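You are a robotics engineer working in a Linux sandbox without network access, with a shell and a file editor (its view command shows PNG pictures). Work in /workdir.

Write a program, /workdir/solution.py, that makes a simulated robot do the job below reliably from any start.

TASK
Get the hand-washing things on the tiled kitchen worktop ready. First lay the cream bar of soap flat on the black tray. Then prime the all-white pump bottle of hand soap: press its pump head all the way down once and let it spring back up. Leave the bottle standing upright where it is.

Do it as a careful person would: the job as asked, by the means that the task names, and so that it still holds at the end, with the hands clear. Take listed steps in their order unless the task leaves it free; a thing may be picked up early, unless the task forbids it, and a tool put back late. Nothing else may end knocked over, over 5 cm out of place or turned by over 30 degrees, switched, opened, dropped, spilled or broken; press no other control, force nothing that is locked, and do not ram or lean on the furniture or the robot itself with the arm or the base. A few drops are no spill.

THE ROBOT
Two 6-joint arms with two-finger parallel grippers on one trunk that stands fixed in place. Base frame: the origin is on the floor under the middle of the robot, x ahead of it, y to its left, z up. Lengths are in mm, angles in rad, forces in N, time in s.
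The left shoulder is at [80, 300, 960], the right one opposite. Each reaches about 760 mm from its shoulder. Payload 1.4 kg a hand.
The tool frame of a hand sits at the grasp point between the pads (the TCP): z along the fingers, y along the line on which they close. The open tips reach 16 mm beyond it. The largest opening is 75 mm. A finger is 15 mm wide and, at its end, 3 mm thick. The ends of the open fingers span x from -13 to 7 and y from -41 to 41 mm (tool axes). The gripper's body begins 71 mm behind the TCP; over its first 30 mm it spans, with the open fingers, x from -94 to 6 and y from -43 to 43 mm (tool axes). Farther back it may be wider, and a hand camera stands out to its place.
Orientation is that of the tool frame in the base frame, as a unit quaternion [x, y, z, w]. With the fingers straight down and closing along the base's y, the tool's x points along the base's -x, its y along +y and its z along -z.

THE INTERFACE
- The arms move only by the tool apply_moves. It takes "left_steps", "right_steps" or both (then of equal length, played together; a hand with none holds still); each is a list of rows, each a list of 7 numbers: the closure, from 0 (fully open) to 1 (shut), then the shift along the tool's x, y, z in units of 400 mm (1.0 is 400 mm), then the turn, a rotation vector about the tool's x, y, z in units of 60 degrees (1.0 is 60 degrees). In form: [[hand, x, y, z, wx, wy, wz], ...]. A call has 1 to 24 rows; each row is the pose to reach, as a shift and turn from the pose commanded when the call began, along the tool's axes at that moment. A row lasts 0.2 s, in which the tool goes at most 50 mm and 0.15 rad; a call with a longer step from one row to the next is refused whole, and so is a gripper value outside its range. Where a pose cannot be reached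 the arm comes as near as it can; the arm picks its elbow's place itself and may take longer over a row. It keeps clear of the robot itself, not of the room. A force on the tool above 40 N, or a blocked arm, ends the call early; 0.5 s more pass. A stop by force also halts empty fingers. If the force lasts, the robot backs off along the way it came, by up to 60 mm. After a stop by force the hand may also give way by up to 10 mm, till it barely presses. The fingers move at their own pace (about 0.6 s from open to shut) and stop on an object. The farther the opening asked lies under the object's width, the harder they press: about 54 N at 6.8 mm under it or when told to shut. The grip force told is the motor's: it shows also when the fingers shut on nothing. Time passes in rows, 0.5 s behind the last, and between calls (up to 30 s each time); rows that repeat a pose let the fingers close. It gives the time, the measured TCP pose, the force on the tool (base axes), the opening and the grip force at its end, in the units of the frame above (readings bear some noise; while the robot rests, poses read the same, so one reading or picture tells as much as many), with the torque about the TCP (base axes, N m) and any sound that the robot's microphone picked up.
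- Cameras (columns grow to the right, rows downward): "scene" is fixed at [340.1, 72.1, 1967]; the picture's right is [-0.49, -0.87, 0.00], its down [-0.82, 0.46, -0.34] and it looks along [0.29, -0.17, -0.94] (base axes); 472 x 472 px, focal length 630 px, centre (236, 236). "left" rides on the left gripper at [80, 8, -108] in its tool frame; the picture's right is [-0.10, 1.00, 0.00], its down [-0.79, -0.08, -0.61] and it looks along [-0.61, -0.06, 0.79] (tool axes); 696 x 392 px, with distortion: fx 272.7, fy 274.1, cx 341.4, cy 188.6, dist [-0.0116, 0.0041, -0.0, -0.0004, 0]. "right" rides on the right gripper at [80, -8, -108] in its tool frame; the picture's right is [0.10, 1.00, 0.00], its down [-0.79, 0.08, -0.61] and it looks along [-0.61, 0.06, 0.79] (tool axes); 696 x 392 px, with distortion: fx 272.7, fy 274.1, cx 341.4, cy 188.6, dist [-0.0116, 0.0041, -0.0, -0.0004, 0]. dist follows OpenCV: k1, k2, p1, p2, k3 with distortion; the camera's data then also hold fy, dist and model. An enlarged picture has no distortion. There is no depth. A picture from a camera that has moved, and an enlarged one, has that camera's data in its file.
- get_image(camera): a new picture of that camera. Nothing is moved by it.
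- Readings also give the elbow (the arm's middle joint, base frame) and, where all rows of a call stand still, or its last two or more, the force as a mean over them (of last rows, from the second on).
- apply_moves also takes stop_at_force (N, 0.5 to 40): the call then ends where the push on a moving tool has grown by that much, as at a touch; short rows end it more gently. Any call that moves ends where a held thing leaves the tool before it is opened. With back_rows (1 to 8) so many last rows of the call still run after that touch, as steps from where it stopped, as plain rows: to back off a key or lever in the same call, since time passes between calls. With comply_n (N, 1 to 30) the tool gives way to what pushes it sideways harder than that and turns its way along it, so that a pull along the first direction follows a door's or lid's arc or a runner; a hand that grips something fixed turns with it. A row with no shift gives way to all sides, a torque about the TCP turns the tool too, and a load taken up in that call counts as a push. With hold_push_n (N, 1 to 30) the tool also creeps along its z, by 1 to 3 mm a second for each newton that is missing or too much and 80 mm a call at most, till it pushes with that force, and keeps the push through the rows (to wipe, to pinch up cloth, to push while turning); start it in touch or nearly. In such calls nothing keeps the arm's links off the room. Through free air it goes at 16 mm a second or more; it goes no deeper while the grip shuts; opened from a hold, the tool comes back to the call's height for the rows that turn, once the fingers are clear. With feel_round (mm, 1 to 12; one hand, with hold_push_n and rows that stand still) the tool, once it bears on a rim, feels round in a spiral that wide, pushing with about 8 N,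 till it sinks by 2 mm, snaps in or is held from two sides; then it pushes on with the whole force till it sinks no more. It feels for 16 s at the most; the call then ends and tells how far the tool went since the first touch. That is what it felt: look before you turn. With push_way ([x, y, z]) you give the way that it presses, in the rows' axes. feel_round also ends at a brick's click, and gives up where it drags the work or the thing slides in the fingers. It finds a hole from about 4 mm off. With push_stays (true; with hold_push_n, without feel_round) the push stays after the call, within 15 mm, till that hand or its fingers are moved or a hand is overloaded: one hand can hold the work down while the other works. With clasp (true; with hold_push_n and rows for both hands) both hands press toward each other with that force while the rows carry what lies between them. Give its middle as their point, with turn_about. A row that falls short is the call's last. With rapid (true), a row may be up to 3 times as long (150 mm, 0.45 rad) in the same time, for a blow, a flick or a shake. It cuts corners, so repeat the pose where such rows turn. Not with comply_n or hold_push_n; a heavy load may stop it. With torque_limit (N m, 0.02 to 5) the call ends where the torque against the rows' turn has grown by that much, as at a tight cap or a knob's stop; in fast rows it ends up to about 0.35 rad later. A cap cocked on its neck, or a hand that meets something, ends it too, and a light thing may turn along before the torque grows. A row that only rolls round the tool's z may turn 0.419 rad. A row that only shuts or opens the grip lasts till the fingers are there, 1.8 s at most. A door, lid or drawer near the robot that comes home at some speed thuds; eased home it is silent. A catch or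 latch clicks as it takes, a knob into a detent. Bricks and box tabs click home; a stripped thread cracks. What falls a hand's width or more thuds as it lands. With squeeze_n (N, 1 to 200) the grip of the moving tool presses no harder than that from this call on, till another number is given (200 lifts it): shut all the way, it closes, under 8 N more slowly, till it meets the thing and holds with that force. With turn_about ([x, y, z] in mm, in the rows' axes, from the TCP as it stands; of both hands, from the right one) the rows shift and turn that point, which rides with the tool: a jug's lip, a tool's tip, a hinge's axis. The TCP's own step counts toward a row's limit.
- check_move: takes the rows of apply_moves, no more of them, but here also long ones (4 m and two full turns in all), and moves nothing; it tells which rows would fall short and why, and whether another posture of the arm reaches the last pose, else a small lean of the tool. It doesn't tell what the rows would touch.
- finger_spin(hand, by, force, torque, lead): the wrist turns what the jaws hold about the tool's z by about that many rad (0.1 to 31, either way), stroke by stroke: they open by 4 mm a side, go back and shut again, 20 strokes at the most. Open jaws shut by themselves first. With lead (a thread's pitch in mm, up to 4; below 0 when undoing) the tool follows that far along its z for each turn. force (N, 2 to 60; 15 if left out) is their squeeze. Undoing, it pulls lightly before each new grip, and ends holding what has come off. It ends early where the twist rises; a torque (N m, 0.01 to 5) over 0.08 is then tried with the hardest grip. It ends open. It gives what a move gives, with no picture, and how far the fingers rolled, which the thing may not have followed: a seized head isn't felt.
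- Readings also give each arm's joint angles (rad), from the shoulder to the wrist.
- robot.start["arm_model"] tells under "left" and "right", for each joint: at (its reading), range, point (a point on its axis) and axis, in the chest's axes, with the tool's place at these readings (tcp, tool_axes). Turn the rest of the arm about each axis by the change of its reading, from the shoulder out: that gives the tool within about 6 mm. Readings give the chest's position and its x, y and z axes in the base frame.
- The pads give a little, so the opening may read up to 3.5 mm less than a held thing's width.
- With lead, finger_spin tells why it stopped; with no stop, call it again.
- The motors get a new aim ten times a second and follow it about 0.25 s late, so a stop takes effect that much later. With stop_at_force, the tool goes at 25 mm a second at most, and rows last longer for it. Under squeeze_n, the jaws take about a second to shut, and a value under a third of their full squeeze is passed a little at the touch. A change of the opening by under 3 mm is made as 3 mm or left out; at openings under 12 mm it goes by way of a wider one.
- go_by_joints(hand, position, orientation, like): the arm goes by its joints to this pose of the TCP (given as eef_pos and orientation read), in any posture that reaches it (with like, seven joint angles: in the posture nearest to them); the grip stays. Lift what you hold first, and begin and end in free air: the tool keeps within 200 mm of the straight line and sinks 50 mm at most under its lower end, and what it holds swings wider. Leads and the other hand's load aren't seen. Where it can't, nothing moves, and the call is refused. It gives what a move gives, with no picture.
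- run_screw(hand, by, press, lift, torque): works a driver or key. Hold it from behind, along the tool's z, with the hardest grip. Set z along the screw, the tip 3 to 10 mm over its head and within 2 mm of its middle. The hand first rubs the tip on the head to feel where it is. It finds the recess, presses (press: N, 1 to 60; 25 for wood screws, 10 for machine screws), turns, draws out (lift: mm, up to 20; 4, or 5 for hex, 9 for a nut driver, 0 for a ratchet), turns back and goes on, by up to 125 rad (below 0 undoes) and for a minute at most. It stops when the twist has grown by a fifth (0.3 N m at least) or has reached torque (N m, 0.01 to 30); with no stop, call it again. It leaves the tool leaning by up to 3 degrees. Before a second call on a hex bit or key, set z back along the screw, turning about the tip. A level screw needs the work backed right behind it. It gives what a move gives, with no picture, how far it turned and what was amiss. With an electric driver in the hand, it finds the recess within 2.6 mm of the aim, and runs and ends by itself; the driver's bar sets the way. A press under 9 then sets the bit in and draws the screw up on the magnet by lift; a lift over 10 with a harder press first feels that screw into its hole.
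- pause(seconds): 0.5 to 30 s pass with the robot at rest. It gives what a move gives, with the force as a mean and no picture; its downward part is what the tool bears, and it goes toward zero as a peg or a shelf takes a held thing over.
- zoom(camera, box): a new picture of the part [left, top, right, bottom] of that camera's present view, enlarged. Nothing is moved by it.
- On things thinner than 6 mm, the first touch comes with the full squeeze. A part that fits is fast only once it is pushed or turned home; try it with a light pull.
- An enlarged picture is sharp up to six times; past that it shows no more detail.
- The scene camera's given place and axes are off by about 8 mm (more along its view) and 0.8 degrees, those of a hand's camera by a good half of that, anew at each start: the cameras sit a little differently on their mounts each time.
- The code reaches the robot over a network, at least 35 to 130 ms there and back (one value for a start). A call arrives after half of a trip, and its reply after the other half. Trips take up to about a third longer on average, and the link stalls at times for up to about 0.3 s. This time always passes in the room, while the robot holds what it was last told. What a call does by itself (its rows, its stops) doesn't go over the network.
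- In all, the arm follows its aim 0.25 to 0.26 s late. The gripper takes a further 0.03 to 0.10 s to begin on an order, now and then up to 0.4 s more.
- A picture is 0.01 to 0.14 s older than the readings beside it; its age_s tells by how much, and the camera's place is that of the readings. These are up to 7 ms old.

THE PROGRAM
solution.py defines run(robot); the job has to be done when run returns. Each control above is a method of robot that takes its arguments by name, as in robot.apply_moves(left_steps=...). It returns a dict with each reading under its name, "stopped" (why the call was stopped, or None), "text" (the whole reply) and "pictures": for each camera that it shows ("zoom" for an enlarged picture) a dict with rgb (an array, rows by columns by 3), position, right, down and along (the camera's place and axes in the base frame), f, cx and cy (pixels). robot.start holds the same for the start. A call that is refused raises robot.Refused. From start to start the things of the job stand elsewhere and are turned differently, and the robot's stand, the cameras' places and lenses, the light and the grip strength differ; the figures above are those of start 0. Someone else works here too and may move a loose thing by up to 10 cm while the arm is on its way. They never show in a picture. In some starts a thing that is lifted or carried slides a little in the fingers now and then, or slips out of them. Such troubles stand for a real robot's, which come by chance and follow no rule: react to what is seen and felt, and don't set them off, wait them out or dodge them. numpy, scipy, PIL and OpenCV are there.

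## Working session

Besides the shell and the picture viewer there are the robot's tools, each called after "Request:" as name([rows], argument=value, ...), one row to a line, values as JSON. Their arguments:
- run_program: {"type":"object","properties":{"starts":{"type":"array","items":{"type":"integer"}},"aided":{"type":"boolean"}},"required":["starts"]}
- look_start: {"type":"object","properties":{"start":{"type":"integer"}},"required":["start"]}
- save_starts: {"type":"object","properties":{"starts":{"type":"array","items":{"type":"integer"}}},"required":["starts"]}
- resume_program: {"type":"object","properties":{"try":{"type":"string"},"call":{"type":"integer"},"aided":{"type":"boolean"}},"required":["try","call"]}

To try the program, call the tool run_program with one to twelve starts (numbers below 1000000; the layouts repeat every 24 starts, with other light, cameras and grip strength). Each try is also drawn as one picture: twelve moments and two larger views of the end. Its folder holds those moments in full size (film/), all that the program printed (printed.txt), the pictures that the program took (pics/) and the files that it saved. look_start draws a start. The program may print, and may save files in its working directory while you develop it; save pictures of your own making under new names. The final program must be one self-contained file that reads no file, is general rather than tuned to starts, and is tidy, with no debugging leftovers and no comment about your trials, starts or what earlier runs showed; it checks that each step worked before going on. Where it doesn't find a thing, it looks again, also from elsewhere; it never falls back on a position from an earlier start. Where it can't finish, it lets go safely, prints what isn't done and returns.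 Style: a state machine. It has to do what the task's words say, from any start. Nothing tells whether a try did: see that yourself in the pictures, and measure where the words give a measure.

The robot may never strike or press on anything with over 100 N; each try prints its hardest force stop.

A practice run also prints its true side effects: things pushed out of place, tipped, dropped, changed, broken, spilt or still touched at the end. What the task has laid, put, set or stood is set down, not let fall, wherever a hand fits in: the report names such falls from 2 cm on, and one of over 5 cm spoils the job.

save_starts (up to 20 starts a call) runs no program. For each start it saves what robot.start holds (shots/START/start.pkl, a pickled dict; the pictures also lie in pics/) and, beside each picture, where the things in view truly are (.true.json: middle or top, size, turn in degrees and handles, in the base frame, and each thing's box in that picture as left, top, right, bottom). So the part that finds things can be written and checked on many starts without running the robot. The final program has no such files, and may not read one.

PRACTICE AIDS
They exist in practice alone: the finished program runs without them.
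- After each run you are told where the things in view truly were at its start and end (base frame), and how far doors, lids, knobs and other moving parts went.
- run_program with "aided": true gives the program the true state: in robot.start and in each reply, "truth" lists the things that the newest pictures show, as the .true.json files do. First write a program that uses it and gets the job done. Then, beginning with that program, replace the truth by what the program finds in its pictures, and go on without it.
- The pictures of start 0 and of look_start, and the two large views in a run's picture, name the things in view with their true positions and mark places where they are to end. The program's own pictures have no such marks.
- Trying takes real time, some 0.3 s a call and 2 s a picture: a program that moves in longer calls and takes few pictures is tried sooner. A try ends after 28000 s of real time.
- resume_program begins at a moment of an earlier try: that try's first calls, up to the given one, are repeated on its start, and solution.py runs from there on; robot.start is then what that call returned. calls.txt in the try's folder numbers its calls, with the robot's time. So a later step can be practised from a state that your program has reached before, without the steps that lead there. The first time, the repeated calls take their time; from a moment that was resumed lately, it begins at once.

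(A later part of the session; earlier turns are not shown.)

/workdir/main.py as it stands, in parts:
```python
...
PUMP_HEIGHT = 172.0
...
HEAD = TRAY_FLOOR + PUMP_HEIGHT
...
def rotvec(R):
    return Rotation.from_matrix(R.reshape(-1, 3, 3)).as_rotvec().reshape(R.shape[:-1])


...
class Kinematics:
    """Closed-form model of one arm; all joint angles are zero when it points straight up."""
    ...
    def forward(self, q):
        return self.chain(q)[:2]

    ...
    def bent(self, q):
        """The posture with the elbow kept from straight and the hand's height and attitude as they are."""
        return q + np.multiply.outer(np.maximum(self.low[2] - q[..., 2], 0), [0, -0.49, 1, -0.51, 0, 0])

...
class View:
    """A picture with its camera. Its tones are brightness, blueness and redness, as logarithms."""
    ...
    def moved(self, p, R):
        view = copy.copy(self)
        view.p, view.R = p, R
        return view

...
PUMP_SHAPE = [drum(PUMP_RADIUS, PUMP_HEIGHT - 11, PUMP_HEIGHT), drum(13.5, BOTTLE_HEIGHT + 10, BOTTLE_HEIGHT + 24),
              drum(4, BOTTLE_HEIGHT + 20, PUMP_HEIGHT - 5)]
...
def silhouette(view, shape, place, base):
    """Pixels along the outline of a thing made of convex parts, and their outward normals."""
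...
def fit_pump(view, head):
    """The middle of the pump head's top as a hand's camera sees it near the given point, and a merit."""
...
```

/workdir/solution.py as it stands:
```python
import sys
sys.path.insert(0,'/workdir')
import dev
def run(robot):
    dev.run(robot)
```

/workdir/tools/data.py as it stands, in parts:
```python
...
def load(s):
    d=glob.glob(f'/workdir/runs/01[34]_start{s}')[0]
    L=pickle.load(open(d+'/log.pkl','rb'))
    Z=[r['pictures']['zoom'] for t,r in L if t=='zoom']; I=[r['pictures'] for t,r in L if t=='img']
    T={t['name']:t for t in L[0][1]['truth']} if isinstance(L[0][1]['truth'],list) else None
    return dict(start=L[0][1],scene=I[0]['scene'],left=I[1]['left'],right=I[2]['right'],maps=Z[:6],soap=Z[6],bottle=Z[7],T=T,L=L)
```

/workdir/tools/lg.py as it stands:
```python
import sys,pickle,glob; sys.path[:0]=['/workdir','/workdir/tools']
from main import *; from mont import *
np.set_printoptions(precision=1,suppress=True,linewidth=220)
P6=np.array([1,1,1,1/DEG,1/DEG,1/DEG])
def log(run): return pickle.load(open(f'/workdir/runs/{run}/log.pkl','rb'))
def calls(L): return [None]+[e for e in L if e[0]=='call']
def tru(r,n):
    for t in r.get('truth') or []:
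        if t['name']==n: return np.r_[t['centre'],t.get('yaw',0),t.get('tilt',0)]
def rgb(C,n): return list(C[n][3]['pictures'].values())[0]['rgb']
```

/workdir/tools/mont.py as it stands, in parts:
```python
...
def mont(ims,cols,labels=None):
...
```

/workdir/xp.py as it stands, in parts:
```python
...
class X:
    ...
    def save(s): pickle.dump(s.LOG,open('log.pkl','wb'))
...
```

```bash
cd /workdir && ls runs/035_start*/ runs/036_start1 | head -50; cat > tools/after.py <<'E'
from lg import *
run=sys.argv[1]; a,b=int(sys.argv[2]),int(sys.argv[3]); hand=sys.argv[4] if len(sys.argv)>4 else 'right'
L=log(run); C=calls(L)
for n in range(a,b):
    _,k,kw,r=C[n]
    if hand+'_eef_pos' in r:
        rows=kw.get(hand+'_steps')
        print(n,k,len(rows) if rows else '',np.array(rows[-1][1:4])*400 if rows else '',np.array(rows[-1][4:])*60 if rows else '','t',r['clock'],np.array(r[hand+'_eef_pos']),np.degrees(np.array(r[hand+'_joint angles']))[[0,1,3,4,5,6]],np.array(r[hand+'_force']),(r['stopped'] or '')[:40], tru(r,'hand soap bottle'))
    else: print(n,k,tru(r,'hand soap bottle'))
E
cd tools; python3 after.py 036_start1 114 128; python3 after.py 036_start3 171 186;  python3 after.py 036_start0 127 138
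```

```text
runs/035_start0/:
calls.txt
film
film.png
log.pkl
pics
printed.txt
solution.py
trace.txt

runs/035_start14/:
calls.txt
film
film.png
log.pkl
pics
printed.txt
solution.py
trace.txt

runs/035_start22/:
calls.txt
film
film.png
log.pkl
pics
printed.txt
solution.py
trace.txt

runs/036_start1:
calls.txt
film
film.png
log.pkl
pics
printed.txt
solution.py
trace.txt
114 apply_moves 6 [-8.2  1.1 -6.9] [ 0.3 -1.3 -2.1] t 150.4 [ 708.4 -151.4 1086.1] [  1.4  51.   52.  -13.1  37.1   0.1] [8.8 0.4 0.2]  [ 713. -163.  957.  164.    0.]
115 apply_moves 8 [42.4  1.8  1. ] [-0.3  3.4  4.7] t 152.6 [ 708.  -148.7 1079.3] [  1.6  51.1  53.4 -14.9  37.    0.2] [-7.8 -1.2 -0.3]  [ 713. -163.  957.  164.    0.]
116 get_image [ 713. -163.  957.  164.    0.]
117 apply_moves 24 [ 3.5 -0.2  1.2] [-0.   0.1 -0.1] t 155.5 [ 709.  -149.1 1094.3] [  1.6  50.1  56.7 -24.1  37.   -0.6] [-11.9  -0.7   3.8] stopped in row 11 (right hand): the arm  [ 712. -163.  957.  164.    0.]
118 pause    t 157.1 [ 710.4 -149.2 1078.9] [  1.6  51.2  55.8 -20.8  37.   -0.5] [-4.5 -0.1  1.5]  [ 712. -163.  957.  164.    0.]
119 get_image [ 712. -163.  957.  164.    0.]
120 apply_moves 8 [-9.7  0.5 -0.5] [0.  4.  6.3] t 159.6 [ 708.7 -149.  1081.2] [ 1.6 52.9 46.6 -5.2 37.2  0. ] [-8.5 -0.5 -0.6]  [ 710. -163.  958.  164.    2.]
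121 apply_moves 6 [-18.4   1.9  -1. ] [-0.2 -2.8 -3.6] t 161.4 [ 711.4 -148.4 1083. ] [ 1.6 53.7 45.9 -6.9 36.7  0.4] [5.4 0.3 2.5]  [ 712. -163.  957.  164.    0.]
122 apply_moves 5 [-17.4   2.6  -2.8] [ 0.3 -1.9 -2.7] t 162.9 [ 709.2 -149.1 1084.4] [ 1.6 52.4 48.4 -9.  36.9  0.3] [8.5 0.8 1.3]  [ 712. -163.  957.  164.    0.]
123 apply_moves 4 [-15.7   0.5  -0.8] [ 0.1 -1.4 -1.9] t 164.3 [ 708.8 -149.9 1094.1] [  1.5  51.7  48.7 -10.2  36.9   0.3] [ 0.8 -0.1 -1.5]  [ 712. -163.  957.  164.    0.]
124 apply_moves 15 [  34.6    2.2 -115.9] [-0.4  6.1  6.5] t 167.8 [ 642.  -244.1 1076.6] [-9.1 35.6 74.5 -9.7 26.9 -4.4] [ 6.1 -0.4  2.4]  [ 682. -203.  962.  160.   37.]
125 apply_moves 19 [  90.4  137.1 -253.1] [60.4 45.  32.4] t 172.3 [ 373.9 -370.9 1020.4] [-12.8  -7.4 104.8  51.8  89.4  -1.5] [ 2.8 -0.1  1.8]  [ 646. -204.  919.  121.   83.]
126 go_by_joints    t 173.2 [ 369.6 -354.8  999.6] [-10.1 -12.6 115.3  42.8  89.8  -0.1] [ 2.5 -2.4  2.6]  [ 646. -204.  919.  121.   83.]
127 get_image [ 646. -204.  919.  121.   83.]
171 apply_moves 5 [9.7 2.  0.6] [-0.4  0.3  0.5] t 239.6 [ 664.2 -255.9 1062.5] [ -8.3  35.5  80.4 -20.9  37.3  -2.5] [ 5.4 -0.4  0.5]  [ 647. -263.  957.  171.    0.]
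172 apply_moves 7 [37.2 -1.1  0.1] [0.2 3.2 4.1] t 241.7 [ 662.5 -256.8 1053.3] [ -8.5  35.7  81.4 -21.   37.1  -2.5] [0.1 0.2 2.5]  [ 647. -263.  957.  171.    0.]
173 get_image [ 647. -263.  957.  171.    0.]
174 apply_moves 24 [-0.   1.2 -1.7] [-0.   0.3  0.5] t 244.7 [ 663.4 -256.7 1051.9] [ -8.5  35.8  84.  -27.   37.   -3. ] [-7.3  1.7  1.7] stopped in row 12 (right hand): the arm  [ 647. -263.  957.  171.    0.]
175 pause    t 246.3 [ 663.3 -256.8 1051.4] [ -8.4  35.8  83.5 -25.7  37.1  -3. ] [-5.3  0.7  1.5]  [ 647. -263.  957.  171.    0.]
176 get_image [ 647. -263.  957.  171.    0.]
177 apply_moves 7 [-32.8   1.1  -3.5] [0.1 1.4 2.6] t 248.6 [ 660.6 -256.9 1055. ] [ -8.5  36.   76.9 -11.2  37.1  -2.7] [-5.1  0.8 -2.5]  [ 647. -263.  957.  171.    0.]
178 apply_moves 6 [-19.2   0.6  -0.8] [ 0.1 -3.4 -4.3] t 250.4 [ 665.9 -257.8 1068. ] [ -8.5  35.9  77.  -15.5  37.4  -2.3] [ 5.5 -0.9 -0.4]  [ 647. -263.  957.  171.    0.]
179 apply_moves 12 [  17.8    1.7 -107.9] [-0.1  2.5  3.1] t 253.4 [ 587.6 -335.  1063. ] [-19.8  23.3  94.4 -13.9  26.9  -6.2] [ 4.8 -2.3  1.3]  [ 613. -329.  920.  147.   83.]
180 apply_moves 17 [  92.3  128.5 -155.9] [48.6 49.  27.3] t 257.5 [ 371.5 -349.9 1000.3] [ -9.5  -5.8 106.9  51.9  89.6   0.9] [ 1.6 -0.6 -0.5]  [ 586. -316.  919.  150.   83.]
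181 go_by_joints    t 258.4 [ 370.  -353.1  999.6] [ -9.8 -12.8 115.5  42.5  89.9   0.4] [4.2 0.1 2.6]  [ 582. -314.  919.  150.   84.]
182 get_image [ 582. -314.  919.  150.   84.]
183 zoom [ 582. -314.  919.  150.   84.]
184 zoom [ 582. -314.  919.  150.   84.]
185 zoom [ 582. -314.  919.  150.   84.]
127 apply_moves 8 [27.8 -4.7  2.8] [-0.1  1.3  0.9] t 170.7 [ 768.8 -149.3 1044.9] [ 6.2 59.6 42.6 -9.3 63.8 -0.7] [-1.9 -0.5  0.4]  [ 732. -154.  957.   -3.    0.]
128 apply_moves 6 [28.7  2.5 -2.2] [0.1 4.2 1.8] t 172.5 [ 768.1 -148.3 1039.5] [ 6.3 59.6 43.5 -9.7 63.8 -0.6] [-1.1 -0.2  3.3]  [ 732. -154.  957.   -4.    0.]
129 get_image [ 732. -154.  957.   -4.    0.]
130 apply_moves 24 [-0.4 -0.2 -0.2] [-0.   0.   0.1] t 175.4 [ 767.7 -146.7 1041.7] [  6.4  58.3  49.3 -18.6  63.6  -0.7] [-14.3  -1.4   0. ] stopped in row 12 (right hand): the arm  [ 731. -154.  957.   -3.    1.]
131 pause    t 177.0 [ 771.3 -147.3 1040.2] [  6.3  59.9  45.9 -15.9  63.6  -0.7] [11.1  1.3  2.4]  [ 732. -154.  957.   -3.    0.]
132 get_image [ 732. -154.  957.   -3.    0.]
133 apply_moves 11 [-13.   -2.    0.6] [0.4 4.5 2.5] t 179.9 [ 772.4 -148.7 1026.9] [ 6.3 66.6 27.6  5.2 64.  -0.3] [8.  1.3 1.5]  [ 732. -154.  957.   -4.    0.]
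134 apply_moves 10 [-31.    5.1 -10.7] [-0.1 -5.4 -2.9] t 182.6 [ 761.8 -148.6 1064.1] [ 6.4 57.2 42.6 -6.7 64.1 -0.5] [-13.   -1.6  -3.4]  [ 731. -154.  957.   -3.    0.]
135 apply_moves 16 [  15.5   -5.  -104.3] [-0.2  3.4  2.5] t 186.4 [ 677.1 -207.4 1045.8] [  0.5  33.6  82.9 -17.2  58.3  -0.4] [6.6 0.4 0.4]  [ 731. -154.  957.   -3.    0.]
136 apply_moves 17 [  82.   27. -337.] [39.  56.1 20.4] t 190.4 [ 370.5 -368.4 1011.9] [-11.   -1.9  99.8  58.5  91.8  -3.1] [ 5.5 -1.4  2.1]  [ 731. -154.  957.   -3.    0.]
137 go_by_joints    t 191.4 [ 369.4 -356.4 1000.7] [-10.1 -12.9 115.3  42.7  90.3  -0.4] [ 4.2 -2.6  2.5]  [ 731. -154.  957.   -3.    0.]
```

View /workdir/runs/036_start1/film.png

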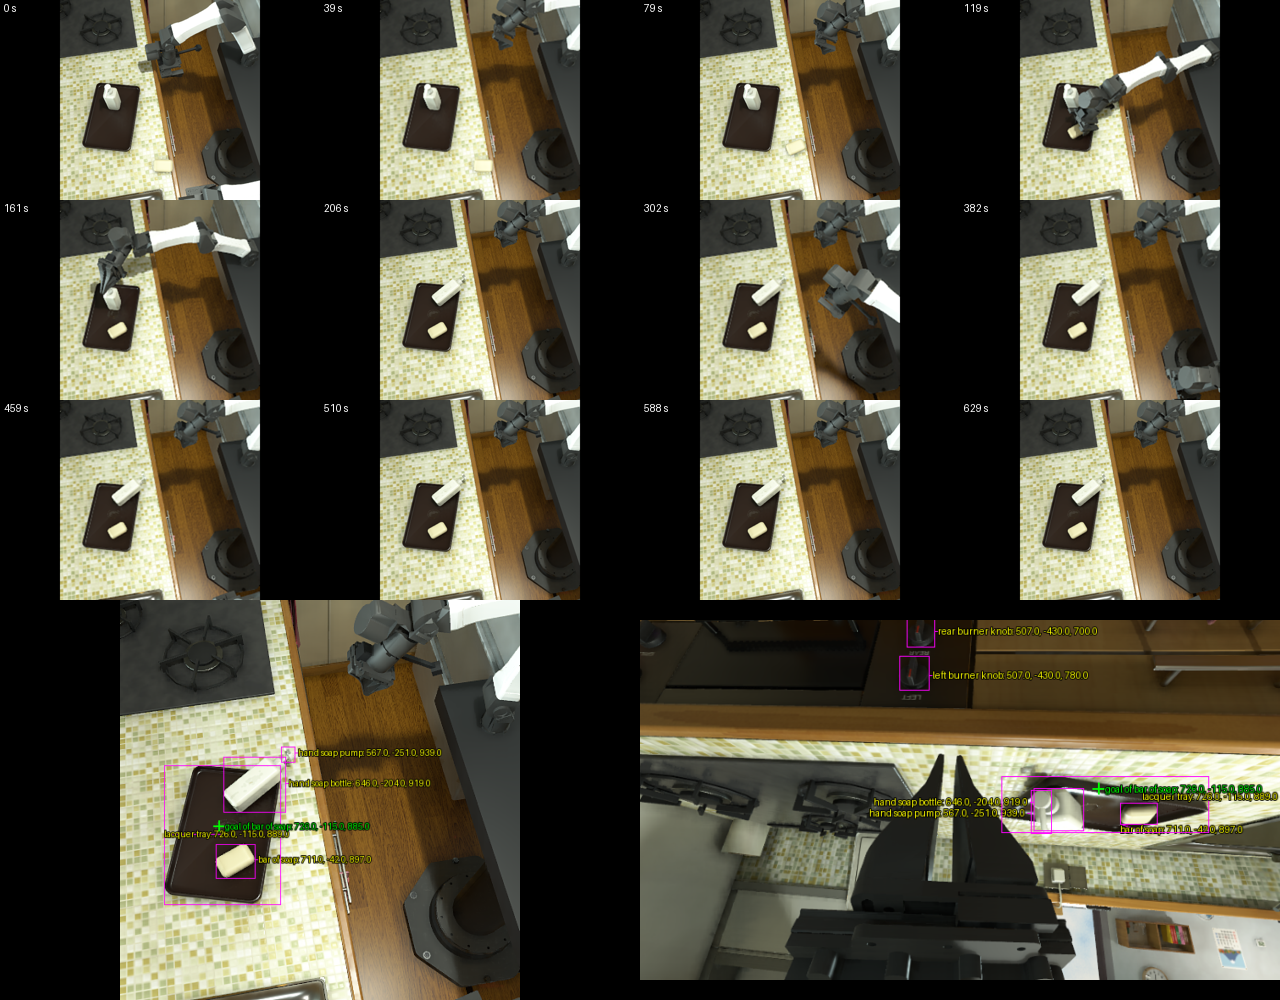

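```bash
cd /workdir && cat runs/035_start0/solution.py; for s in 0 14 22; do tail -8 runs/035_start$s/trace.txt | cut -c1-260; done
```

```text
import sys
sys.path.insert(0,'/workdir')
import dev,pickle,main
from main import *
def exp(robot):
    J=Job(robot); J.prepare(); J.survey(); J.calibrate(); J.aim(); J.touch()
    arm=J.arm; K=arm.kinematics; h=arm.hand
    def stroke(G,tag,**o):
        touch=arm.pose(); c=J.pump.contact; g1=abs(K.give(arm.q,1.0,c)[3]); G=np.array(G,float); F=np.r_[np.maximum(G/g1,2.5)]
        sunk=arm.readings(raised(touch,-np.clip((F-2.5)*0.8,0,13)))
        t0=robot.pause(seconds=0.5)['clock']
        st=arm.send(sunk+K.give(sunk,-F,c),**o); r=robot.last
        dev.say('M',tag,'F %.1f'%F.max(),'t %.2f'%(r['clock']-t0),len(F),(st or '')[11:18],np.round((arm.pose()-touch)*dev.P6,1)[[0,1,2,4]])
        if st:
            arm.note(robot.pause(seconds=1.5)); arm.picture()
            dev.say('M   paused',np.round((arm.pose()-touch)*dev.P6,1)[[0,1,2,4]],robot.truth['hand soap pump'].get('now'),dev.tr(robot,'hand soap bottle'))
            arm.aim=arm.readings(raised(touch,-17)); arm.move(raised(touch,20),stride=8); dev.say('M   lifted',np.round((arm.pose()-touch)*dev.P6,1)[[0,1,2,4]])
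            arm.settle(raised(touch,18),3); J.touch()
    def prof(top,n,up=0.07):
        k=int(np.ceil((top-0.06)/up)); r=np.linspace(0.06,top,k+1)[1:]
        return np.r_[r,[top]*(n-1),np.linspace(top,0.0,24-k-n+1)[1:] if 24-k-n+1>=k+2 else np.linspace(top,0,k+2)[1:]][:24]
    for top,n in (0.42,10),(0.44,10),(0.50,1),(0.53,1),(0.46,10),(0.56,1),(0.50,9),(0.56,7):
        stroke(prof(top,n),f'{top}x{n}')
    arm.move(raised(arm.pose(),20),stride=8)
def run(robot):
    dev.run(robot,exp)
    r=f(**kw); s.n+=1; s.last=r
           ~~~~~~~~~~~~^^
Refused: row 1 steps farther than a row can; nothing moved

    r=f(**kw); s.n+=1; s.last=r
           ~~~~~~~~~~~~^^
Refused: row 1 steps farther than a row can; nothing moved

                                    ~~~~~~~^^
  File "/workdir/dev.py", line 55, in g
    try: r=f(s)
           ~^^^
  File "/workdir/main.py", line 1525, in touch
    raise Trouble('the fingers have missed the pump head')
main.Trouble: the fingers have missed the pump head
```

```bash
cd /workdir && for s in 0 14 22; do grep -E "^M|contact" runs/035_start$s/trace.txt | cut -c1-200; done; cat > tools/blk.py <<'E'
from lg import *
for run in sys.argv[1:]:
    L=log(run); K=Kinematics(L[0][1],'right')
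    for e in L:
        if e[0]=='send' and len(e[4])>=20 and e[1]=='right':
            _,h,q0,a0,aims,q1,r=e
            d=aims-q0
            if np.abs(d[:,3]).max()>0.3 and np.abs(d[-1]).max()<0.15:
                k=np.abs(d[:,3]).argmax(); p,R=K.forward(K.bent(aims)); p0,R0=K.forward(q0)
                print(run,'peak row',k+1,np.round(d[k],3).tolist(),'dist %.0f ang %.3f'%(np.linalg.norm(p[k]-p0),np.linalg.norm(rotvec(R0.T@R[k]))),'step',np.round(np.abs(np.diff(aims[:,3])).max(),3),(r or '')[11:18])
E
cd tools; python3 blk.py 035_start0 035_start14 035_start22 036_start0 036_start1 036_start3
```

```text
    57 contact [7.0, -0.2, -7.7] [7.0, 0.0, -14.0]
M 0.42x10 F 18.9 t 5.20 23  [0.9 1.3 1.  1.6]
M 0.44x10 F 19.6 t 5.20 23  [-1.2 -0.4 -0.7  1.3]
M 0.5x1 F 22.2 t 2.30 23 row 10  [-0.2 -0.4  3.7  3.3]
M   paused [ 0.8 -0.6  2.6  2.3] 1.1 [ 734. -154.  957.   -4.    0.]
M   lifted [ 0.4  0.6  4.  -3.5]
    75 contact [7.0, 0.6, -9.6] [7.0, 0.0, -14.0]
    49 contact [7.0, 0.3, -15.4] [7.4, -0.0, -14.0]
M 0.42x10 F 21.7 t 5.30 23  [-2.1 -1.1  0.   0. ]
M 0.44x10 F 22.7 t 5.20 23  [-2.1  0.3 -0.8 -0.4]
M 0.5x1 F 25.9 t 2.30 23 row 9 ( [-1.7  4.5  4.7  3.3]
M   paused [-0.3  3.4 -0.8  2. ] 2.4 [ 748. -109.  957. -100.    0.]
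M   lifted [ 0.8  2.6  2.2 -2.3]
    65 contact [7.0, 0.0, -11.2] [7.4, -0.0, -14.0]
    44 contact [7.0, 0.9, 1.6] [7.8, 0.0, 1.9]
M 0.42x10 F 17.1 t 5.10 23  [-0.2 -0.   0.3  0.9]
M 0.44x10 F 17.9 t 5.20 23  [-0.3  0.1  1.2  0.4]
M 0.5x1 F 20.3 t 5.20 23  [-1.8 -0.3  0.7 -0.1]
M 0.53x1 F 21.5 t 2.40 23 row 9 ( [-1.4  1.9 -0.2  3.3]
M   paused [-0.5  0.6  0.1  2.6] 1.9 [ 810. -184.  959. -166.    4.]
M   lifted [-0.8  0.   2.3 -3.3]
    64 contact [7.0, 1.1, 4.8] [7.8, 0.0, 1.9]
M 0.46x10 F 18.5 t 5.20 23  [-4.4  0.   0.4 -1.7]
M 0.56x1 F 22.6 t 2.40 23 row 10  [-12.9  -6.3   0.7   2.2]
M   paused [ -5.7  -4.4 -21.4  -1.4] -0.0 [ 810. -184.  959. -166.    4.]
M   lifted [ -9.6  -4.9 -22.7  -8.1]
    79 contact [7.0, -1.0, -3.6] [7.8, 0.0, 1.9]
M 0.5x9 F 20.9 t 2.40 23 row 10  [-18.4  -4.5   2.1   2. ]
M   paused [-9.6 -4.6  1.4  2.1] 2.3 [ 798. -188.  958. -163.    4.]
M   lifted [-12.3  -4.    3.4  -4.2]
    90 contact [7.0, 0.0, 15.9] [7.8, 0.0, 1.9]
    96 contact [7.0, -1.0, 5.4] [7.8, 0.0, 1.9]
M 0.56x7 F 22.5 t 2.50 23 row 10  [-18.8  -4.1   0.8   2.1]
M   paused [-16.8  -5.2   1.1   1.8] 2.5 [ 785. -193.  959. -166.    5.]
M   lifted [-20.4  -2.2  -4.1  -5.7]
035_start0 peak row 6 [-0.0, 0.167, 0.156, 0.372, -0.007, 0.005] dist 265 ang 0.693 step 0.053 
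035_start0 peak row 6 [-0.0, 0.175, 0.157, 0.393, -0.005, 0.006] dist 276 ang 0.725 step 0.058 
035_start0 peak row 7 [-0.0, 0.199, 0.169, 0.455, -0.004, 0.006] dist 309 ang 0.821 step 0.063 row 10 
035_start14 peak row 6 [-0.0, 0.184, 0.168, 0.371, 0.036, -0.01] dist 265 ang 0.729 step 0.06 
035_start14 peak row 6 [-0.0, 0.193, 0.172, 0.391, 0.038, -0.01] dist 276 ang 0.763 step 0.063 
035_start14 peak row 7 [-0.0, 0.219, 0.189, 0.452, 0.041, -0.01] dist 307 ang 0.866 step 0.063 row 9 (
035_start22 peak row 6 [-0.0, 0.158, 0.148, 0.376, 0.001, -0.008] dist 270 ang 0.682 step 0.053 
035_start22 peak row 6 [-0.0, 0.167, 0.152, 0.395, 0.001, -0.009] dist 282 ang 0.714 step 0.056 
035_start22 peak row 7 [-0.0, 0.189, 0.168, 0.453, 0.001, -0.01] dist 317 ang 0.811 step 0.06 
035_start22 peak row 7 [-0.0, 0.201, 0.175, 0.483, 0.001, -0.011] dist 333 ang 0.860 step 0.067 row 9 (
035_start22 peak row 6 [-0.0, 0.172, 0.159, 0.413, 0.001, -0.01] dist 291 ang 0.744 step 0.059 
035_start22 peak row 8 [-0.0, 0.207, 0.187, 0.511, 0.001, -0.012] dist 343 ang 0.906 step 0.062 row 10 
035_start22 peak row 7 [-0.0, 0.189, 0.173, 0.452, 0.001, -0.006] dist 314 ang 0.814 step 0.061 row 10 
035_start22 peak row 8 [-0.0, 0.208, 0.174, 0.516, 0.001, -0.006] dist 336 ang 0.898 step 0.062 row 10 
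036_start0 peak row 9 [0.0, 0.185, 0.171, 0.403, 0.008, 0.001] dist 284 ang 0.759 step 0.044 row 12 
036_start1 peak row 9 [0.0, 0.212, 0.182, 0.394, -0.002, -0.0] dist 264 ang 0.789 step 0.044 row 11 
036_start3 peak row 9 [-0.0, 0.202, 0.167, 0.401, 0.034, -0.001] dist 240 ang 0.769 step 0.045 row 12 
```

```bash
cd /workdir && cat parts/p2_vision.py; cat tools/mont.py
```

```text
# ---------------------------------------------------------------- pictures

NO_BALLS = np.zeros((0, 4))


def blur(image, sigma):
    return cv2.GaussianBlur(image, (0, 0), sigma)


def detail(image, seen, fine, coarse):
    """What a plan shows between two sizes of grain, where it is seen."""
    weight = seen.astype(np.float32)
    a, b = (blur(image * weight, size) / np.maximum(blur(weight, size), 1e-3) for size in (fine, coarse))
    return (a - b) * weight


def sample(image, uv):
    """The image's values at these pixel places."""
    flat = np.reshape(uv, (-1, 2)).astype(np.float32)
    maps = np.resize(flat, (-(-len(flat) // 256), 256, 2))
    values = cv2.remap(image, maps, None, cv2.INTER_LINEAR, borderMode=cv2.BORDER_REPLICATE)
    return values.reshape((-1,) + image.shape[2:])[:len(flat)].reshape(uv.shape[:-1] + image.shape[2:])


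class View:
    """A picture with its camera. Its tones are brightness, blueness and redness, as logarithms."""

    def __init__(self, picture):
        r, g, b = np.moveaxis(np.log(picture['rgb'].astype(np.float32) + 12), -1, 0)
        self.tones = np.dstack([(r + g) / 2, b - (r + g) / 2, r - g])
        self.size = np.array(r.shape[::-1])
        self.p = np.array(picture['position'], float)
        self.R = Rotation.from_matrix(np.c_[picture['right'], picture['down'], picture['along']]).as_matrix()
        self.focal = np.array([picture['f'], picture.get('fy', picture['f'])])
        self.centre = np.array([picture['cx'], picture['cy']]) - 0.5
        self.k1, self.k2 = picture.get('dist', (0, 0))[:2]
        self.hidden = None

    def moved(self, p, R):
        view = copy.copy(self)
        view.p, view.R = p, R
        return view

    def behind(self, balls):
        """The view without what these balls (x, y, z, radius) hide."""
        view = copy.copy(self)
        view.hidden = np.zeros(self.tones.shape[:2], np.float32)
        depths = (balls[:, :3] - self.p) @ self.R[:, 2]
        for (u, v), radius, depth in zip(self.project(balls[:, :3]), balls[:, 3], depths):
            if depth > radius:
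                cv2.circle(view.hidden, (round(u), round(v)), round(self.focal[0] * radius / depth), 1, -1)
        return view

    def stretch(self, xy):
        r2 = np.minimum((xy ** 2).sum(-1, keepdims=True), 4)
        return 1 + self.k1 * r2 + self.k2 * r2 ** 2

    def project(self, points):
        d = (points - self.p) @ self.R
        xy = d[..., :2] / np.maximum(d[..., 2:], 1)
        return xy * self.stretch(xy) * self.focal + self.centre

    def ray(self, uv):
        xy = (uv - self.centre) / self.focal
        xy = xy / self.stretch(xy)
        return np.concatenate([xy, np.ones_like(xy[..., :1])], -1) @ self.R.T

    def shows(self, uv):
        inside = ((uv > 1) & (uv < self.size - 2)).all(-1)
        return inside if self.hidden is None else inside & (sample(self.hidden, uv) == 0)

    def scale(self, point):
        """Pixels to a millimetre at this point."""
        return self.focal[0] / np.linalg.norm(point - self.p)

    def plan(self, points):
        """The tones at these points, and which of them are in view."""
        uv = self.project(points)
        return sample(self.tones, uv), self.shows(uv)


def ground(step, z):
    """A grid over the part of the worktop that matters."""
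    x, y = np.meshgrid(np.arange(420, 1080, step), np.arange(-560, 440, step), indexing='ij')
    return np.dstack([x, y, np.full(x.shape, z)])


def stencil(half, corner, yaw, step, grow=0.0):
    """The cells of a plan that a rounded rectangle covers, grown by some millimetres."""
    n = int((np.hypot(*half) + 30) / step)
    cells = np.dstack(np.meshgrid(*2 * [np.arange(-n, n + 1) * step], indexing='ij'))
    return (outside(local([0, 0, yaw], cells), half, corner) < grow).astype(np.float32)


def mean_under(image, mask):
    return cv2.filter2D(image, -1, mask / mask.sum(), borderType=cv2.BORDER_REPLICATE)


def peaks(scores, points, yaws, count, apart):
    """The best (score, place) pairs in plans of scores, one plan for each yaw."""
    best, which = np.max(scores, 0), np.argmax(scores, 0)
    best[(points[..., 0] < FRONT) | (points[..., 0] > BACK)] = -np.inf
    places = []
    for _ in range(count):
        cell = np.unravel_index(best.argmax(), best.shape)
        places.append((best[cell], np.r_[points[cell][:2], yaws[which[cell]]]))
        best[np.linalg.norm(points - points[cell], axis=-1) < apart] = -np.inf
    return places


# ---------------------------------------------------------------- finding things

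def block(half, corner, low, high, bevel):
    """The corner points of an upright block with rounded edges."""
    rings = []
    for angle in np.radians([0, 45, 90]):
        inset, rise = bevel * (1 - np.cos(angle)), bevel * (1 - np.sin(angle))
        rings += [outline(half - inset, max(corner - inset, 0), z) for z in (low + rise, high - rise)]
    return np.concatenate(rings)


def drum(radius, low, high):
    return np.concatenate([outline(np.full(2, radius), radius, z, steps=6) for z in (low, high)])


SOAP_SHAPE = [block(SOAP_HALF, SOAP_CORNER, 0, SOAP_HEIGHT, 9)]
TRAY_SHAPE = [outline(TRAY_HALF - 0.8, TRAY_CORNER, TRAY_RIM - TOP - 2)]
PUMP_SHAPE = [drum(PUMP_RADIUS, PUMP_HEIGHT - 11, PUMP_HEIGHT), drum(13.5, BOTTLE_HEIGHT + 10, BOTTLE_HEIGHT + 24),
              drum(4, BOTTLE_HEIGHT + 20, PUMP_HEIGHT - 5)]
BOTTLE_SHAPE = [block(BOTTLE_HALF, 7, 0, BOTTLE_HEIGHT, 5), *PUMP_SHAPE[:2]]


def silhouette(view, shape, place, base):
    """Pixels along the outline of a thing made of convex parts, and their outward normals."""
    hulls = []
    for part in shape:
        corners = view.project(placed(place, part) + base * UP).astype(np.float32)
        corners = cv2.convexHull(corners, clockwise=False)[:, 0]
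        sides = np.roll(corners, -1, 0) - corners
        lengths = np.linalg.norm(sides, axis=1) + 1e-6
        hulls.append((corners, sides, lengths, sides[:, ::-1] * [1, -1] / lengths[:, None]))
    points, normals = [], []
    for hull, count in zip(hulls, (96, 32, 32, 32)):
        corners, sides, lengths, outward = hull
        ends = np.cumsum(lengths)
        along = (np.arange(count) + 0.5) / count * ends[-1]
        k = np.searchsorted(ends, along)
        uv = corners[k] + sides[k] * (1 - (ends[k] - along) / lengths[k])[:, None]
        seen = view.shows(uv)
        for other in hulls:
            if other is not hull:
                seen &= ((uv[:, None] - other[0]) * other[3]).sum(-1).max(1) > 0
        points.append(uv[seen])
        normals.append(outward[k][seen])
    return np.concatenate(points), np.concatenate(normals)


def share_in_sight(view, shape, place, base):
    """How much of a thing's outline the view would show."""
    return len(silhouette(view, shape, place, base)[0]) / (64 + 32 * len(shape))


def fit_outline(view, shape, guess, merit, spread, offsets=([0], [0], [0], [0]), gaps=(3.5, 1.2)):
    """The place and base height at which the outline has most merit, and that merit.

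    The search begins at the guess (x, y, yaw, base height) with all combinations of the offsets.
    merit(inner, outer) judges the tones at a coarse and then a fine gap to both sides of the outline.
    """
    spread = np.array(spread, float)
    free = np.flatnonzero(spread)
    scale = view.scale(guess[[0, 1, 3]])
    states = list(guess + np.transpose(combinations(*offsets)))
    for gap, keep, share in zip(gaps, (3, 1), (1.0, 0.3)):
        gap = max(gap * scale, 1.3)
        tones = blur(view.tones, gap / 1.5)

        def loss(step, start):
            state = start.copy()
            state[free] += step * spread[free] * share
            uv, normals = silhouette(view, shape, state[:3], state[3])
            if len(uv) < 20:
                return 0.0
            return -np.mean(merit(sample(tones, uv - gap * normals), sample(tones, uv + gap * normals)))

        simplex = np.vstack([np.zeros(len(free)), np.eye(len(free))])
        fits = []
        for state in sorted(states, key=lambda s: loss(simplex[0], s))[:keep]:
            found = minimize(loss, simplex[0], (state,), 'Nelder-Mead',
                             options=dict(initial_simplex=simplex, xatol=0.06, fatol=1))
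            state[free] += found.x * spread[free] * share
            fits.append((found.fun, state))
        least, state = min(fits, key=lambda fit: fit[0])
        states = [state]
    return state[:3], state[3], -least


def contrast(inner, outer):
    """How clearly two sets of tones differ, from 0 to 1."""
    return np.tanh(np.linalg.norm((inner - outer) * [5, 10, 10], axis=-1))


def tray_places(view):
    """Likely places of the tray: a dark rectangle with a bright surround."""
    points = ground(4.0, TRAY_RIM)
    tones, seen = view.plan(points)
    dark = np.where(seen, tones[..., 0] < np.percentile(tones[seen, 0], 85) - 0.85, 0.5).astype(np.float32)
    yaws = np.arange(0, 180, 4) * DEG
    scores = []
    for yaw in yaws:
        core, inner, outer = (stencil(TRAY_HALF, TRAY_CORNER, yaw, 4.0, grow) for grow in (-25, 0, 20))
        scores.append(mean_under(dark, core) + mean_under(dark, inner - core) - 2 * mean_under(dark, outer - inner))
    return peaks(scores, points, yaws, 2, 80)


def fit_tray(view, guess, rise=0):
    """The tray's place near the guess, the height it seems to stand at, and a merit."""
    return fit_outline(view, TRAY_SHAPE, np.r_[guess, TOP], lambda inner, outer: np.tanh((outer - inner)[:, 0]),
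                       (5, 5, 0.04, rise))


def tile_tones(view):
    """The usual brightness of the tiles, their usual blueness and that of the white ones."""
    tones = view.tones[::4, ::4].reshape(-1, 3)
    tones = tones[tones[:, 0] > np.percentile(tones[:, 0], 92) - 0.3]
    return np.median(tones[:, 0]), np.median(tones[:, 1]), np.percentile(tones[:, 1], 95)


def soap_places(view):
    """Likely places of the soap: a bright patch of one even colour, as yellow as most tiles."""
    bright, usual, _ = tile_tones(view)
    points = ground(2.0, TOP + SOAP_HEIGHT - 5)
    rows, columns = np.nonzero(view.shows(view.project(points)))
    points = points[rows.min():rows.max() + 1, columns.min():columns.max() + 1]
    tones, seen = view.plan(points)
    tones = blur(tones, 0.8)
    yaws = np.arange(0, 180, 15) * DEG
    scores = []
    for yaw in yaws:
        mask = stencil(SOAP_HALF, SOAP_CORNER, yaw, 2.0, -4)
        mean = mean_under(tones, mask)
        spread = np.sqrt(np.maximum(mean_under(tones ** 2, mask) - mean ** 2, 0))
        odd = np.maximum(np.abs(mean[..., 1] - usual + 0.02) - 0.08, 0) + np.maximum(bright - 0.1 - mean[..., 0], 0) / 3
        scores.append(-(spread @ [0.1, 1, 0.5]) - 0.3 * odd - 0.2 * mean_under(1 - seen.astype(np.float32), mask))
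    return peaks(scores, points, yaws, 2, 50)


def fit_soap(view, guess, base, shift=5.0):
    """The soap's place near the guess, and a merit: a clear outline round one even colour."""
    def merit(inner, outer):
        usual = np.median(inner, 0)
        uneven = np.abs(inner[:, 1] - usual[1]) / 0.1 + 3 * np.maximum(usual[0] - inner[:, 0] - 0.3, 0)
        return contrast(inner, outer) - np.tanh(uneven ** 2)

    offsets = np.outer([shift, shift, 0.15], [-1, 0, 1])
    place, _, merit = fit_outline(view, SOAP_SHAPE, np.r_[guess, base], merit, (5, 5, 0.1, 0), (*offsets, [0]))
    top = np.dstack(np.broadcast_arrays(np.arange(-29.0, 30)[:, None], np.arange(-16, 17), base + SOAP_HEIGHT - 2))
    tones, seen = view.plan(placed(place, top))
    return place, merit - 50 * np.abs(detail(tones[..., 1], seen, 1.2, 4)).sum() / max(seen.sum(), 1)


def bottle_places(view, tray):
    """Likely places of the bottle: a white upright block, looked for on the tray first."""
    bright, _, white = tile_tones(view)
    tones = blur(view.tones, 0.8)
    whiteness = np.exp(-(np.minimum(tones[..., 1] - white + 0.03, 0) / 0.09) ** 2) * (tones[..., 0] > bright - 0.8)
    points = ground(5.0, TRAY_FLOOR)
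    ring = level(np.arange(10) * np.pi / 5)
    heights = np.linspace(0, BOTTLE_HEIGHT, 6)[:, None, None] * UP

    def white_at(offsets):
        uv = view.project(points[:, :, None] + offsets.reshape(-1, 3))
        return (sample(whiteness.astype(np.float32), uv) * view.shows(uv)).mean(-1)

    on_tray = outside(local(tray, points), TRAY_HALF, TRAY_CORNER) < -25
    score = white_at(heights + 20 * ring) - 0.6 * white_at(heights + 48 * ring) + 0.3 * on_tray
    return peaks([score], points, [0.0], 5, 60)


def fit_bottle(view, guess):
    """The bottle's place near the guess, and a merit: whiter or brighter than what lies behind."""
    def merit(inner, outer):
        return np.tanh(np.maximum((inner - outer) @ [1, 4, 0], 0))

    offsets = [-6, 0, 6], [-6, 0, 6], np.arange(0, 90, 15) * DEG, [0]
    place, _, merit = fit_outline(view, BOTTLE_SHAPE, np.r_[guess, TRAY_FLOOR], merit, (5, 5, 0.1, 0), offsets)
    return place, merit


def fit_pump(view, head):
    """The middle of the pump head's top as a hand's camera sees it near the given point, and a merit."""
    def merit(inner, outer):
        hues = inner[..., 1:] - np.median(inner[..., 1:], -2, keepdims=True)
        return contrast(inner, outer) - np.tanh((hues ** 2).sum(-1) / 0.15 ** 2)

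    guess = np.r_[head[:2], 0, head[2] - PUMP_HEIGHT]
    uv, normals = silhouette(view, PUMP_SHAPE, guess[:3], guess[3])
    if len(uv) < 40:
        return head, 0.0
    scale = view.scale(head)
    tones, steps = blur(view.tones, scale), np.arange(-20, 20.1, 1.0) * scale
    shifts = np.transpose(combinations(steps, steps))[:, None]
    merits = merit(sample(tones, uv + shifts - 2 * scale * normals), sample(tones, uv + shifts + 2 * scale * normals))
    ray = view.ray(view.project(head) + shifts[(merits * view.shows(uv + shifts)).mean(1).argmax(), 0])
    guess[[0, 1, 3]] += view.p + ray * np.linalg.norm(head - view.p) / np.linalg.norm(ray) - head
    place, base, merit = fit_outline(view, PUMP_SHAPE, guess, merit, (3, 3, 0, 3), gaps=(1.5, 0.8))
    return np.r_[place[:2], base + PUMP_HEIGHT], merit
import pickle,sys,numpy as np,cv2
def mont(ims,cols,labels=None):
    h=max(i.shape[0] for i in ims); w=max(i.shape[1] for i in ims)
    rows=(len(ims)+cols-1)//cols
    M=np.zeros((rows*h,cols*w,3),np.uint8)
    for k,i in enumerate(ims):
        i=np.ascontiguousarray(i).copy()
        if labels: cv2.putText(i,str(labels[k]),(4,18),0,0.6,(255,0,255),2)
        M[k//cols*h:k//cols*h+i.shape[0],k%cols*w:k%cols*w+i.shape[1]]=i
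    return M
def save(n,rgb): cv2.imwrite(n,cv2.cvtColor(rgb,cv2.COLOR_RGB2BGR))
```

```bash
cd /workdir/tools && cat > pumpview.py <<'E'
from lg import *
run=sys.argv[1]; ns=[int(a) for a in sys.argv[2:]]
L=log(run); C=calls(L); ims=[]
for n in ns:
    im=rgb(C,n)[::-1,::-1]; ims.append(cv2.resize(im[40:300,200:520],None,fx=1.5,fy=1.5,interpolation=cv2.INTER_CUBIC))
while len(ims)%3: ims.append(0*ims[0])
cv2.imwrite('/workdir/view/a.png',np.vstack([np.hstack(ims[i:i+3]) for i in range(0,len(ims),3)])[...,::-1])
E
python3 pumpview.py 036_start2 101 104 107 110 115 146
```

```text
(no output)
```

View /workdir/view/a.png

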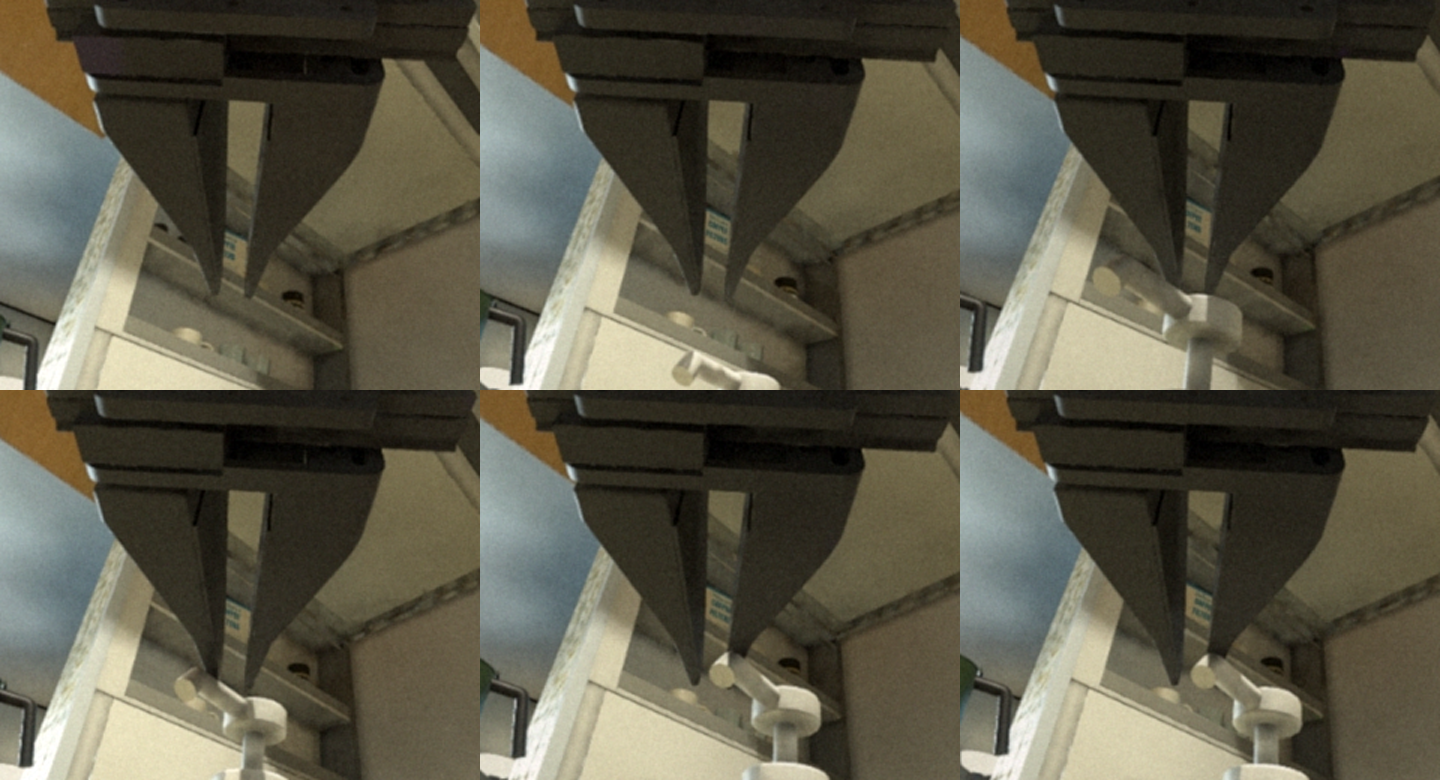

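```bash
cd /workdir/tools && cat > pumpview.py <<'E'
from lg import *
def pump_views(run):
    """hand pictures taken in aim/touch/press with the camera pose that the program assumed, and the bottle's place"""
    L=log(run); C=calls(L); st=None; out=[]
    for e in L:
        if e[0]=='state': st=e
        if e[0]=='pic' and st and st[1] in('aim','touch','press'):
            pic=list(C[e[5]][3]['pictures'].values())[0]
            out.append((e[5],View(pic).moved(e[3],e[4]),pic['rgb'],st[3].bottle,st[1]))
    return out
def draw(im,v,head,col,z=2):
    uv,_=silhouette(v,PUMP_SHAPE,np.r_[head[:2],0],head[2]-PUMP_HEIGHT)
    for u in uv: cv2.circle(im,tuple(np.round((u+.5)*z-.5).astype(int)),1,col,-1)
if __name__=='__main__':
    run=sys.argv[1]; ns=[int(a) for a in sys.argv[2:]]; ims=[]
    for n,v,im,b,s in pump_views(run):
        if n in ns:
            head=np.r_[b[:2],HEAD]; im=cv2.resize(im,None,fx=2,fy=2,interpolation=cv2.INTER_CUBIC)
            seen,m=fit_pump(v,head); print(n,s,seen-head,round(m,2))
            draw(im,v,head,(255,0,0)); draw(im,v,seen,(0,255,0)); ims.append(im[:480,460:940][::-1,::-1])
    save('/workdir/view/a.png',mont(ims,3))
E
python3 pumpview.py 036_start2 101 104 107 110 115 146
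```

```text
101 aim [19.5  8.2 -4.1] 0.51
104 aim [ 8.9 -7.4 -1.2] 0.58
107 touch [ 8.4 -5.8 -0.2] 0.57
110 touch [ 14.2 -11.9   3.6] 0.63
115 touch [ 1.6  2.7 -6.3] 0.63
146 touch [ 1.6  4.  -4.5] 0.65
```

View /workdir/view/a.png

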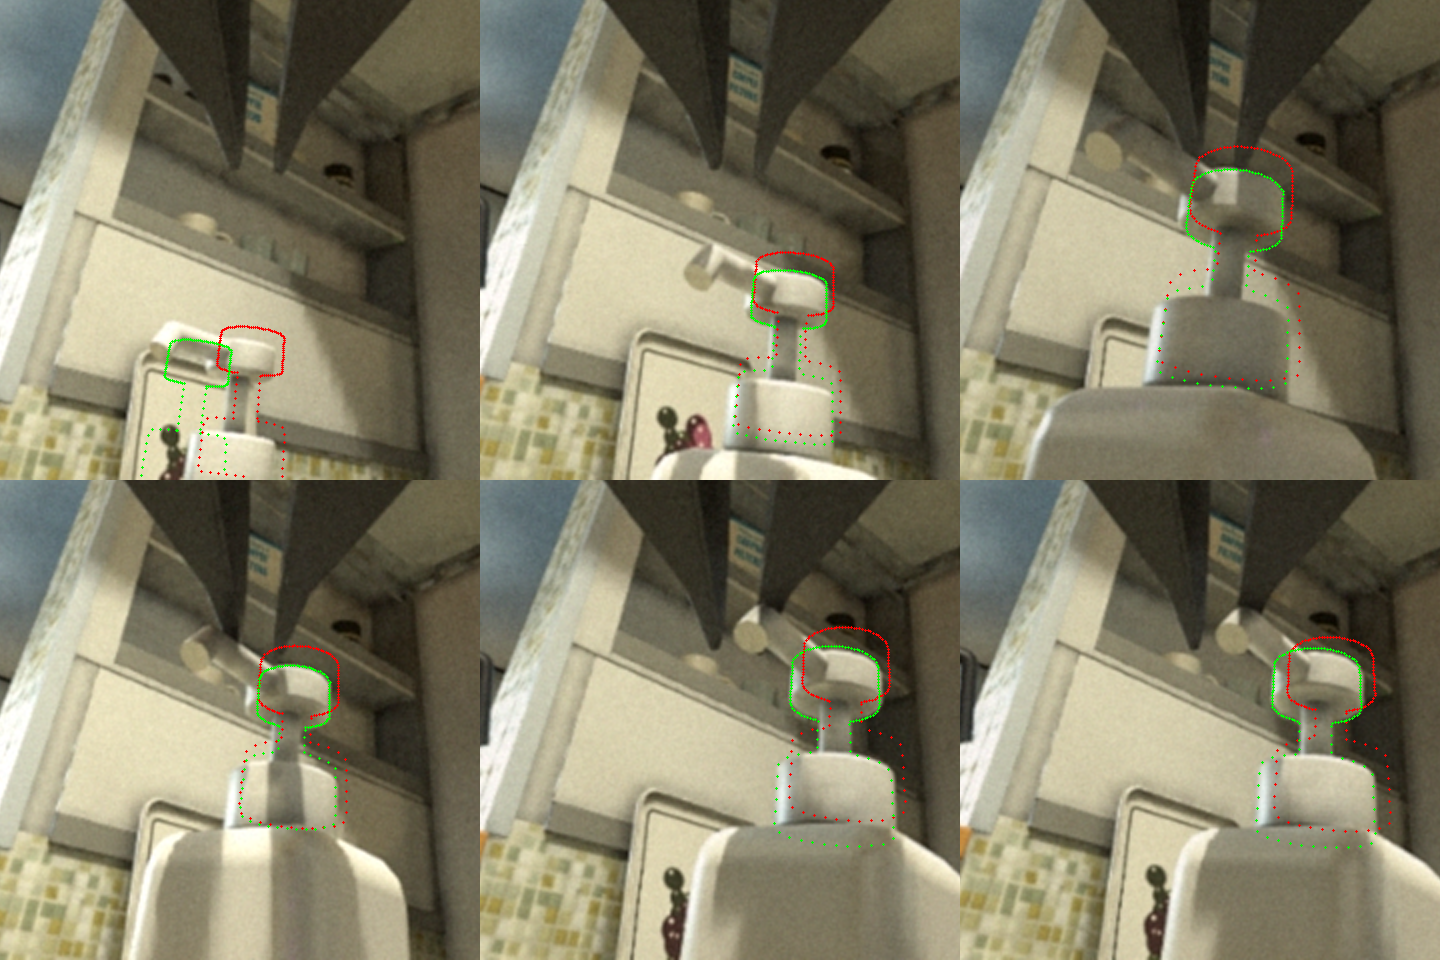

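```bash
cd /workdir/tools && cat > pumpset.py <<'E'
from pumpview import *
import os,collections
S=[]; cnt=collections.Counter()
for d in sorted(glob.glob('/workdir/runs/*/log.pkl')):
    run=d.split('/')[-2]
    if int(run[:3])<19: continue
    try: V=pump_views(run)
    except Exception as e: print(run,'x',str(e)[:40]); continue
    if V: cnt[run]=len(V)
    for x in V[:5]: S.append((run,*x))
print(dict(cnt)); pickle.dump(S,open('pumpset.pkl','wb')); print(len(S))
E
python3 pumpset.py
```

```text
{'022_start0': 6, '022_start2': 6, '022_start22': 6, '024_start0': 6, '026_start0': 14, '027_start2': 3, '028_start2': 8, '029_start22': 6, '029_start3': 6, '030_start22': 6, '030_start3': 17, '031_start2': 7, '031_start26': 10, '031_start27': 10, '031_start3': 10, '031_start50': 10, '031_start51': 10, '031_start74': 7, '031_start75': 10, '033_start0': 5, '033_start14': 5, '033_start22': 5, '033_start3': 5, '034_start18': 13, '034_start21': 13, '034_start6': 15, '035_start0': 7, '035_start14': 7, '035_start22': 16, '036_start0': 5, '036_start1': 5, '036_start2': 73, '036_start3': 6}
163
```

```bash
cd /workdir/tools && cat > t1.py <<'E'
from pumpview import *
S=pickle.load(open('pumpset.pkl','rb'))
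L=log('036_start2'); print([t for t in L[0][1]['truth'] if 'hand soap' in t['name']])
ims=[]
for run,n,v,im,b,s in S:
    if run in('036_start0','036_start1','036_start3','035_start14','035_start22','034_start18','034_start21','034_start6') and s=='touch' and not any(r==run for r,_ in ims):
        ims.append((run,cv2.resize(im,None,fx=2,fy=2,interpolation=cv2.INTER_CUBIC)[100:460,520:880][::-1,::-1]))
save('/workdir/view/a.png',mont([i for _,i in ims],4,[r for r,_ in ims]))
E
python3 t1.py
```

```text
[{'name': 'hand soap pump', 'centre': [646.0, -301.0, 1051.0], 'handles': [[648.0, -309.0, 1057.0]], 'moves': 'slides', 'axis': [0.0, 0.0, -1.0], 'now': -0.0, 'shut_open': [0.0, 13.0]}, {'name': 'hand soap bottle', 'centre': [647.0, -309.0, 957.0], 'size': [50.0, 50.0, 144.0], 'yaw': -167.0, 'tilt': 0, 'foot_top_z': [885.0, 1030.0]}]
```

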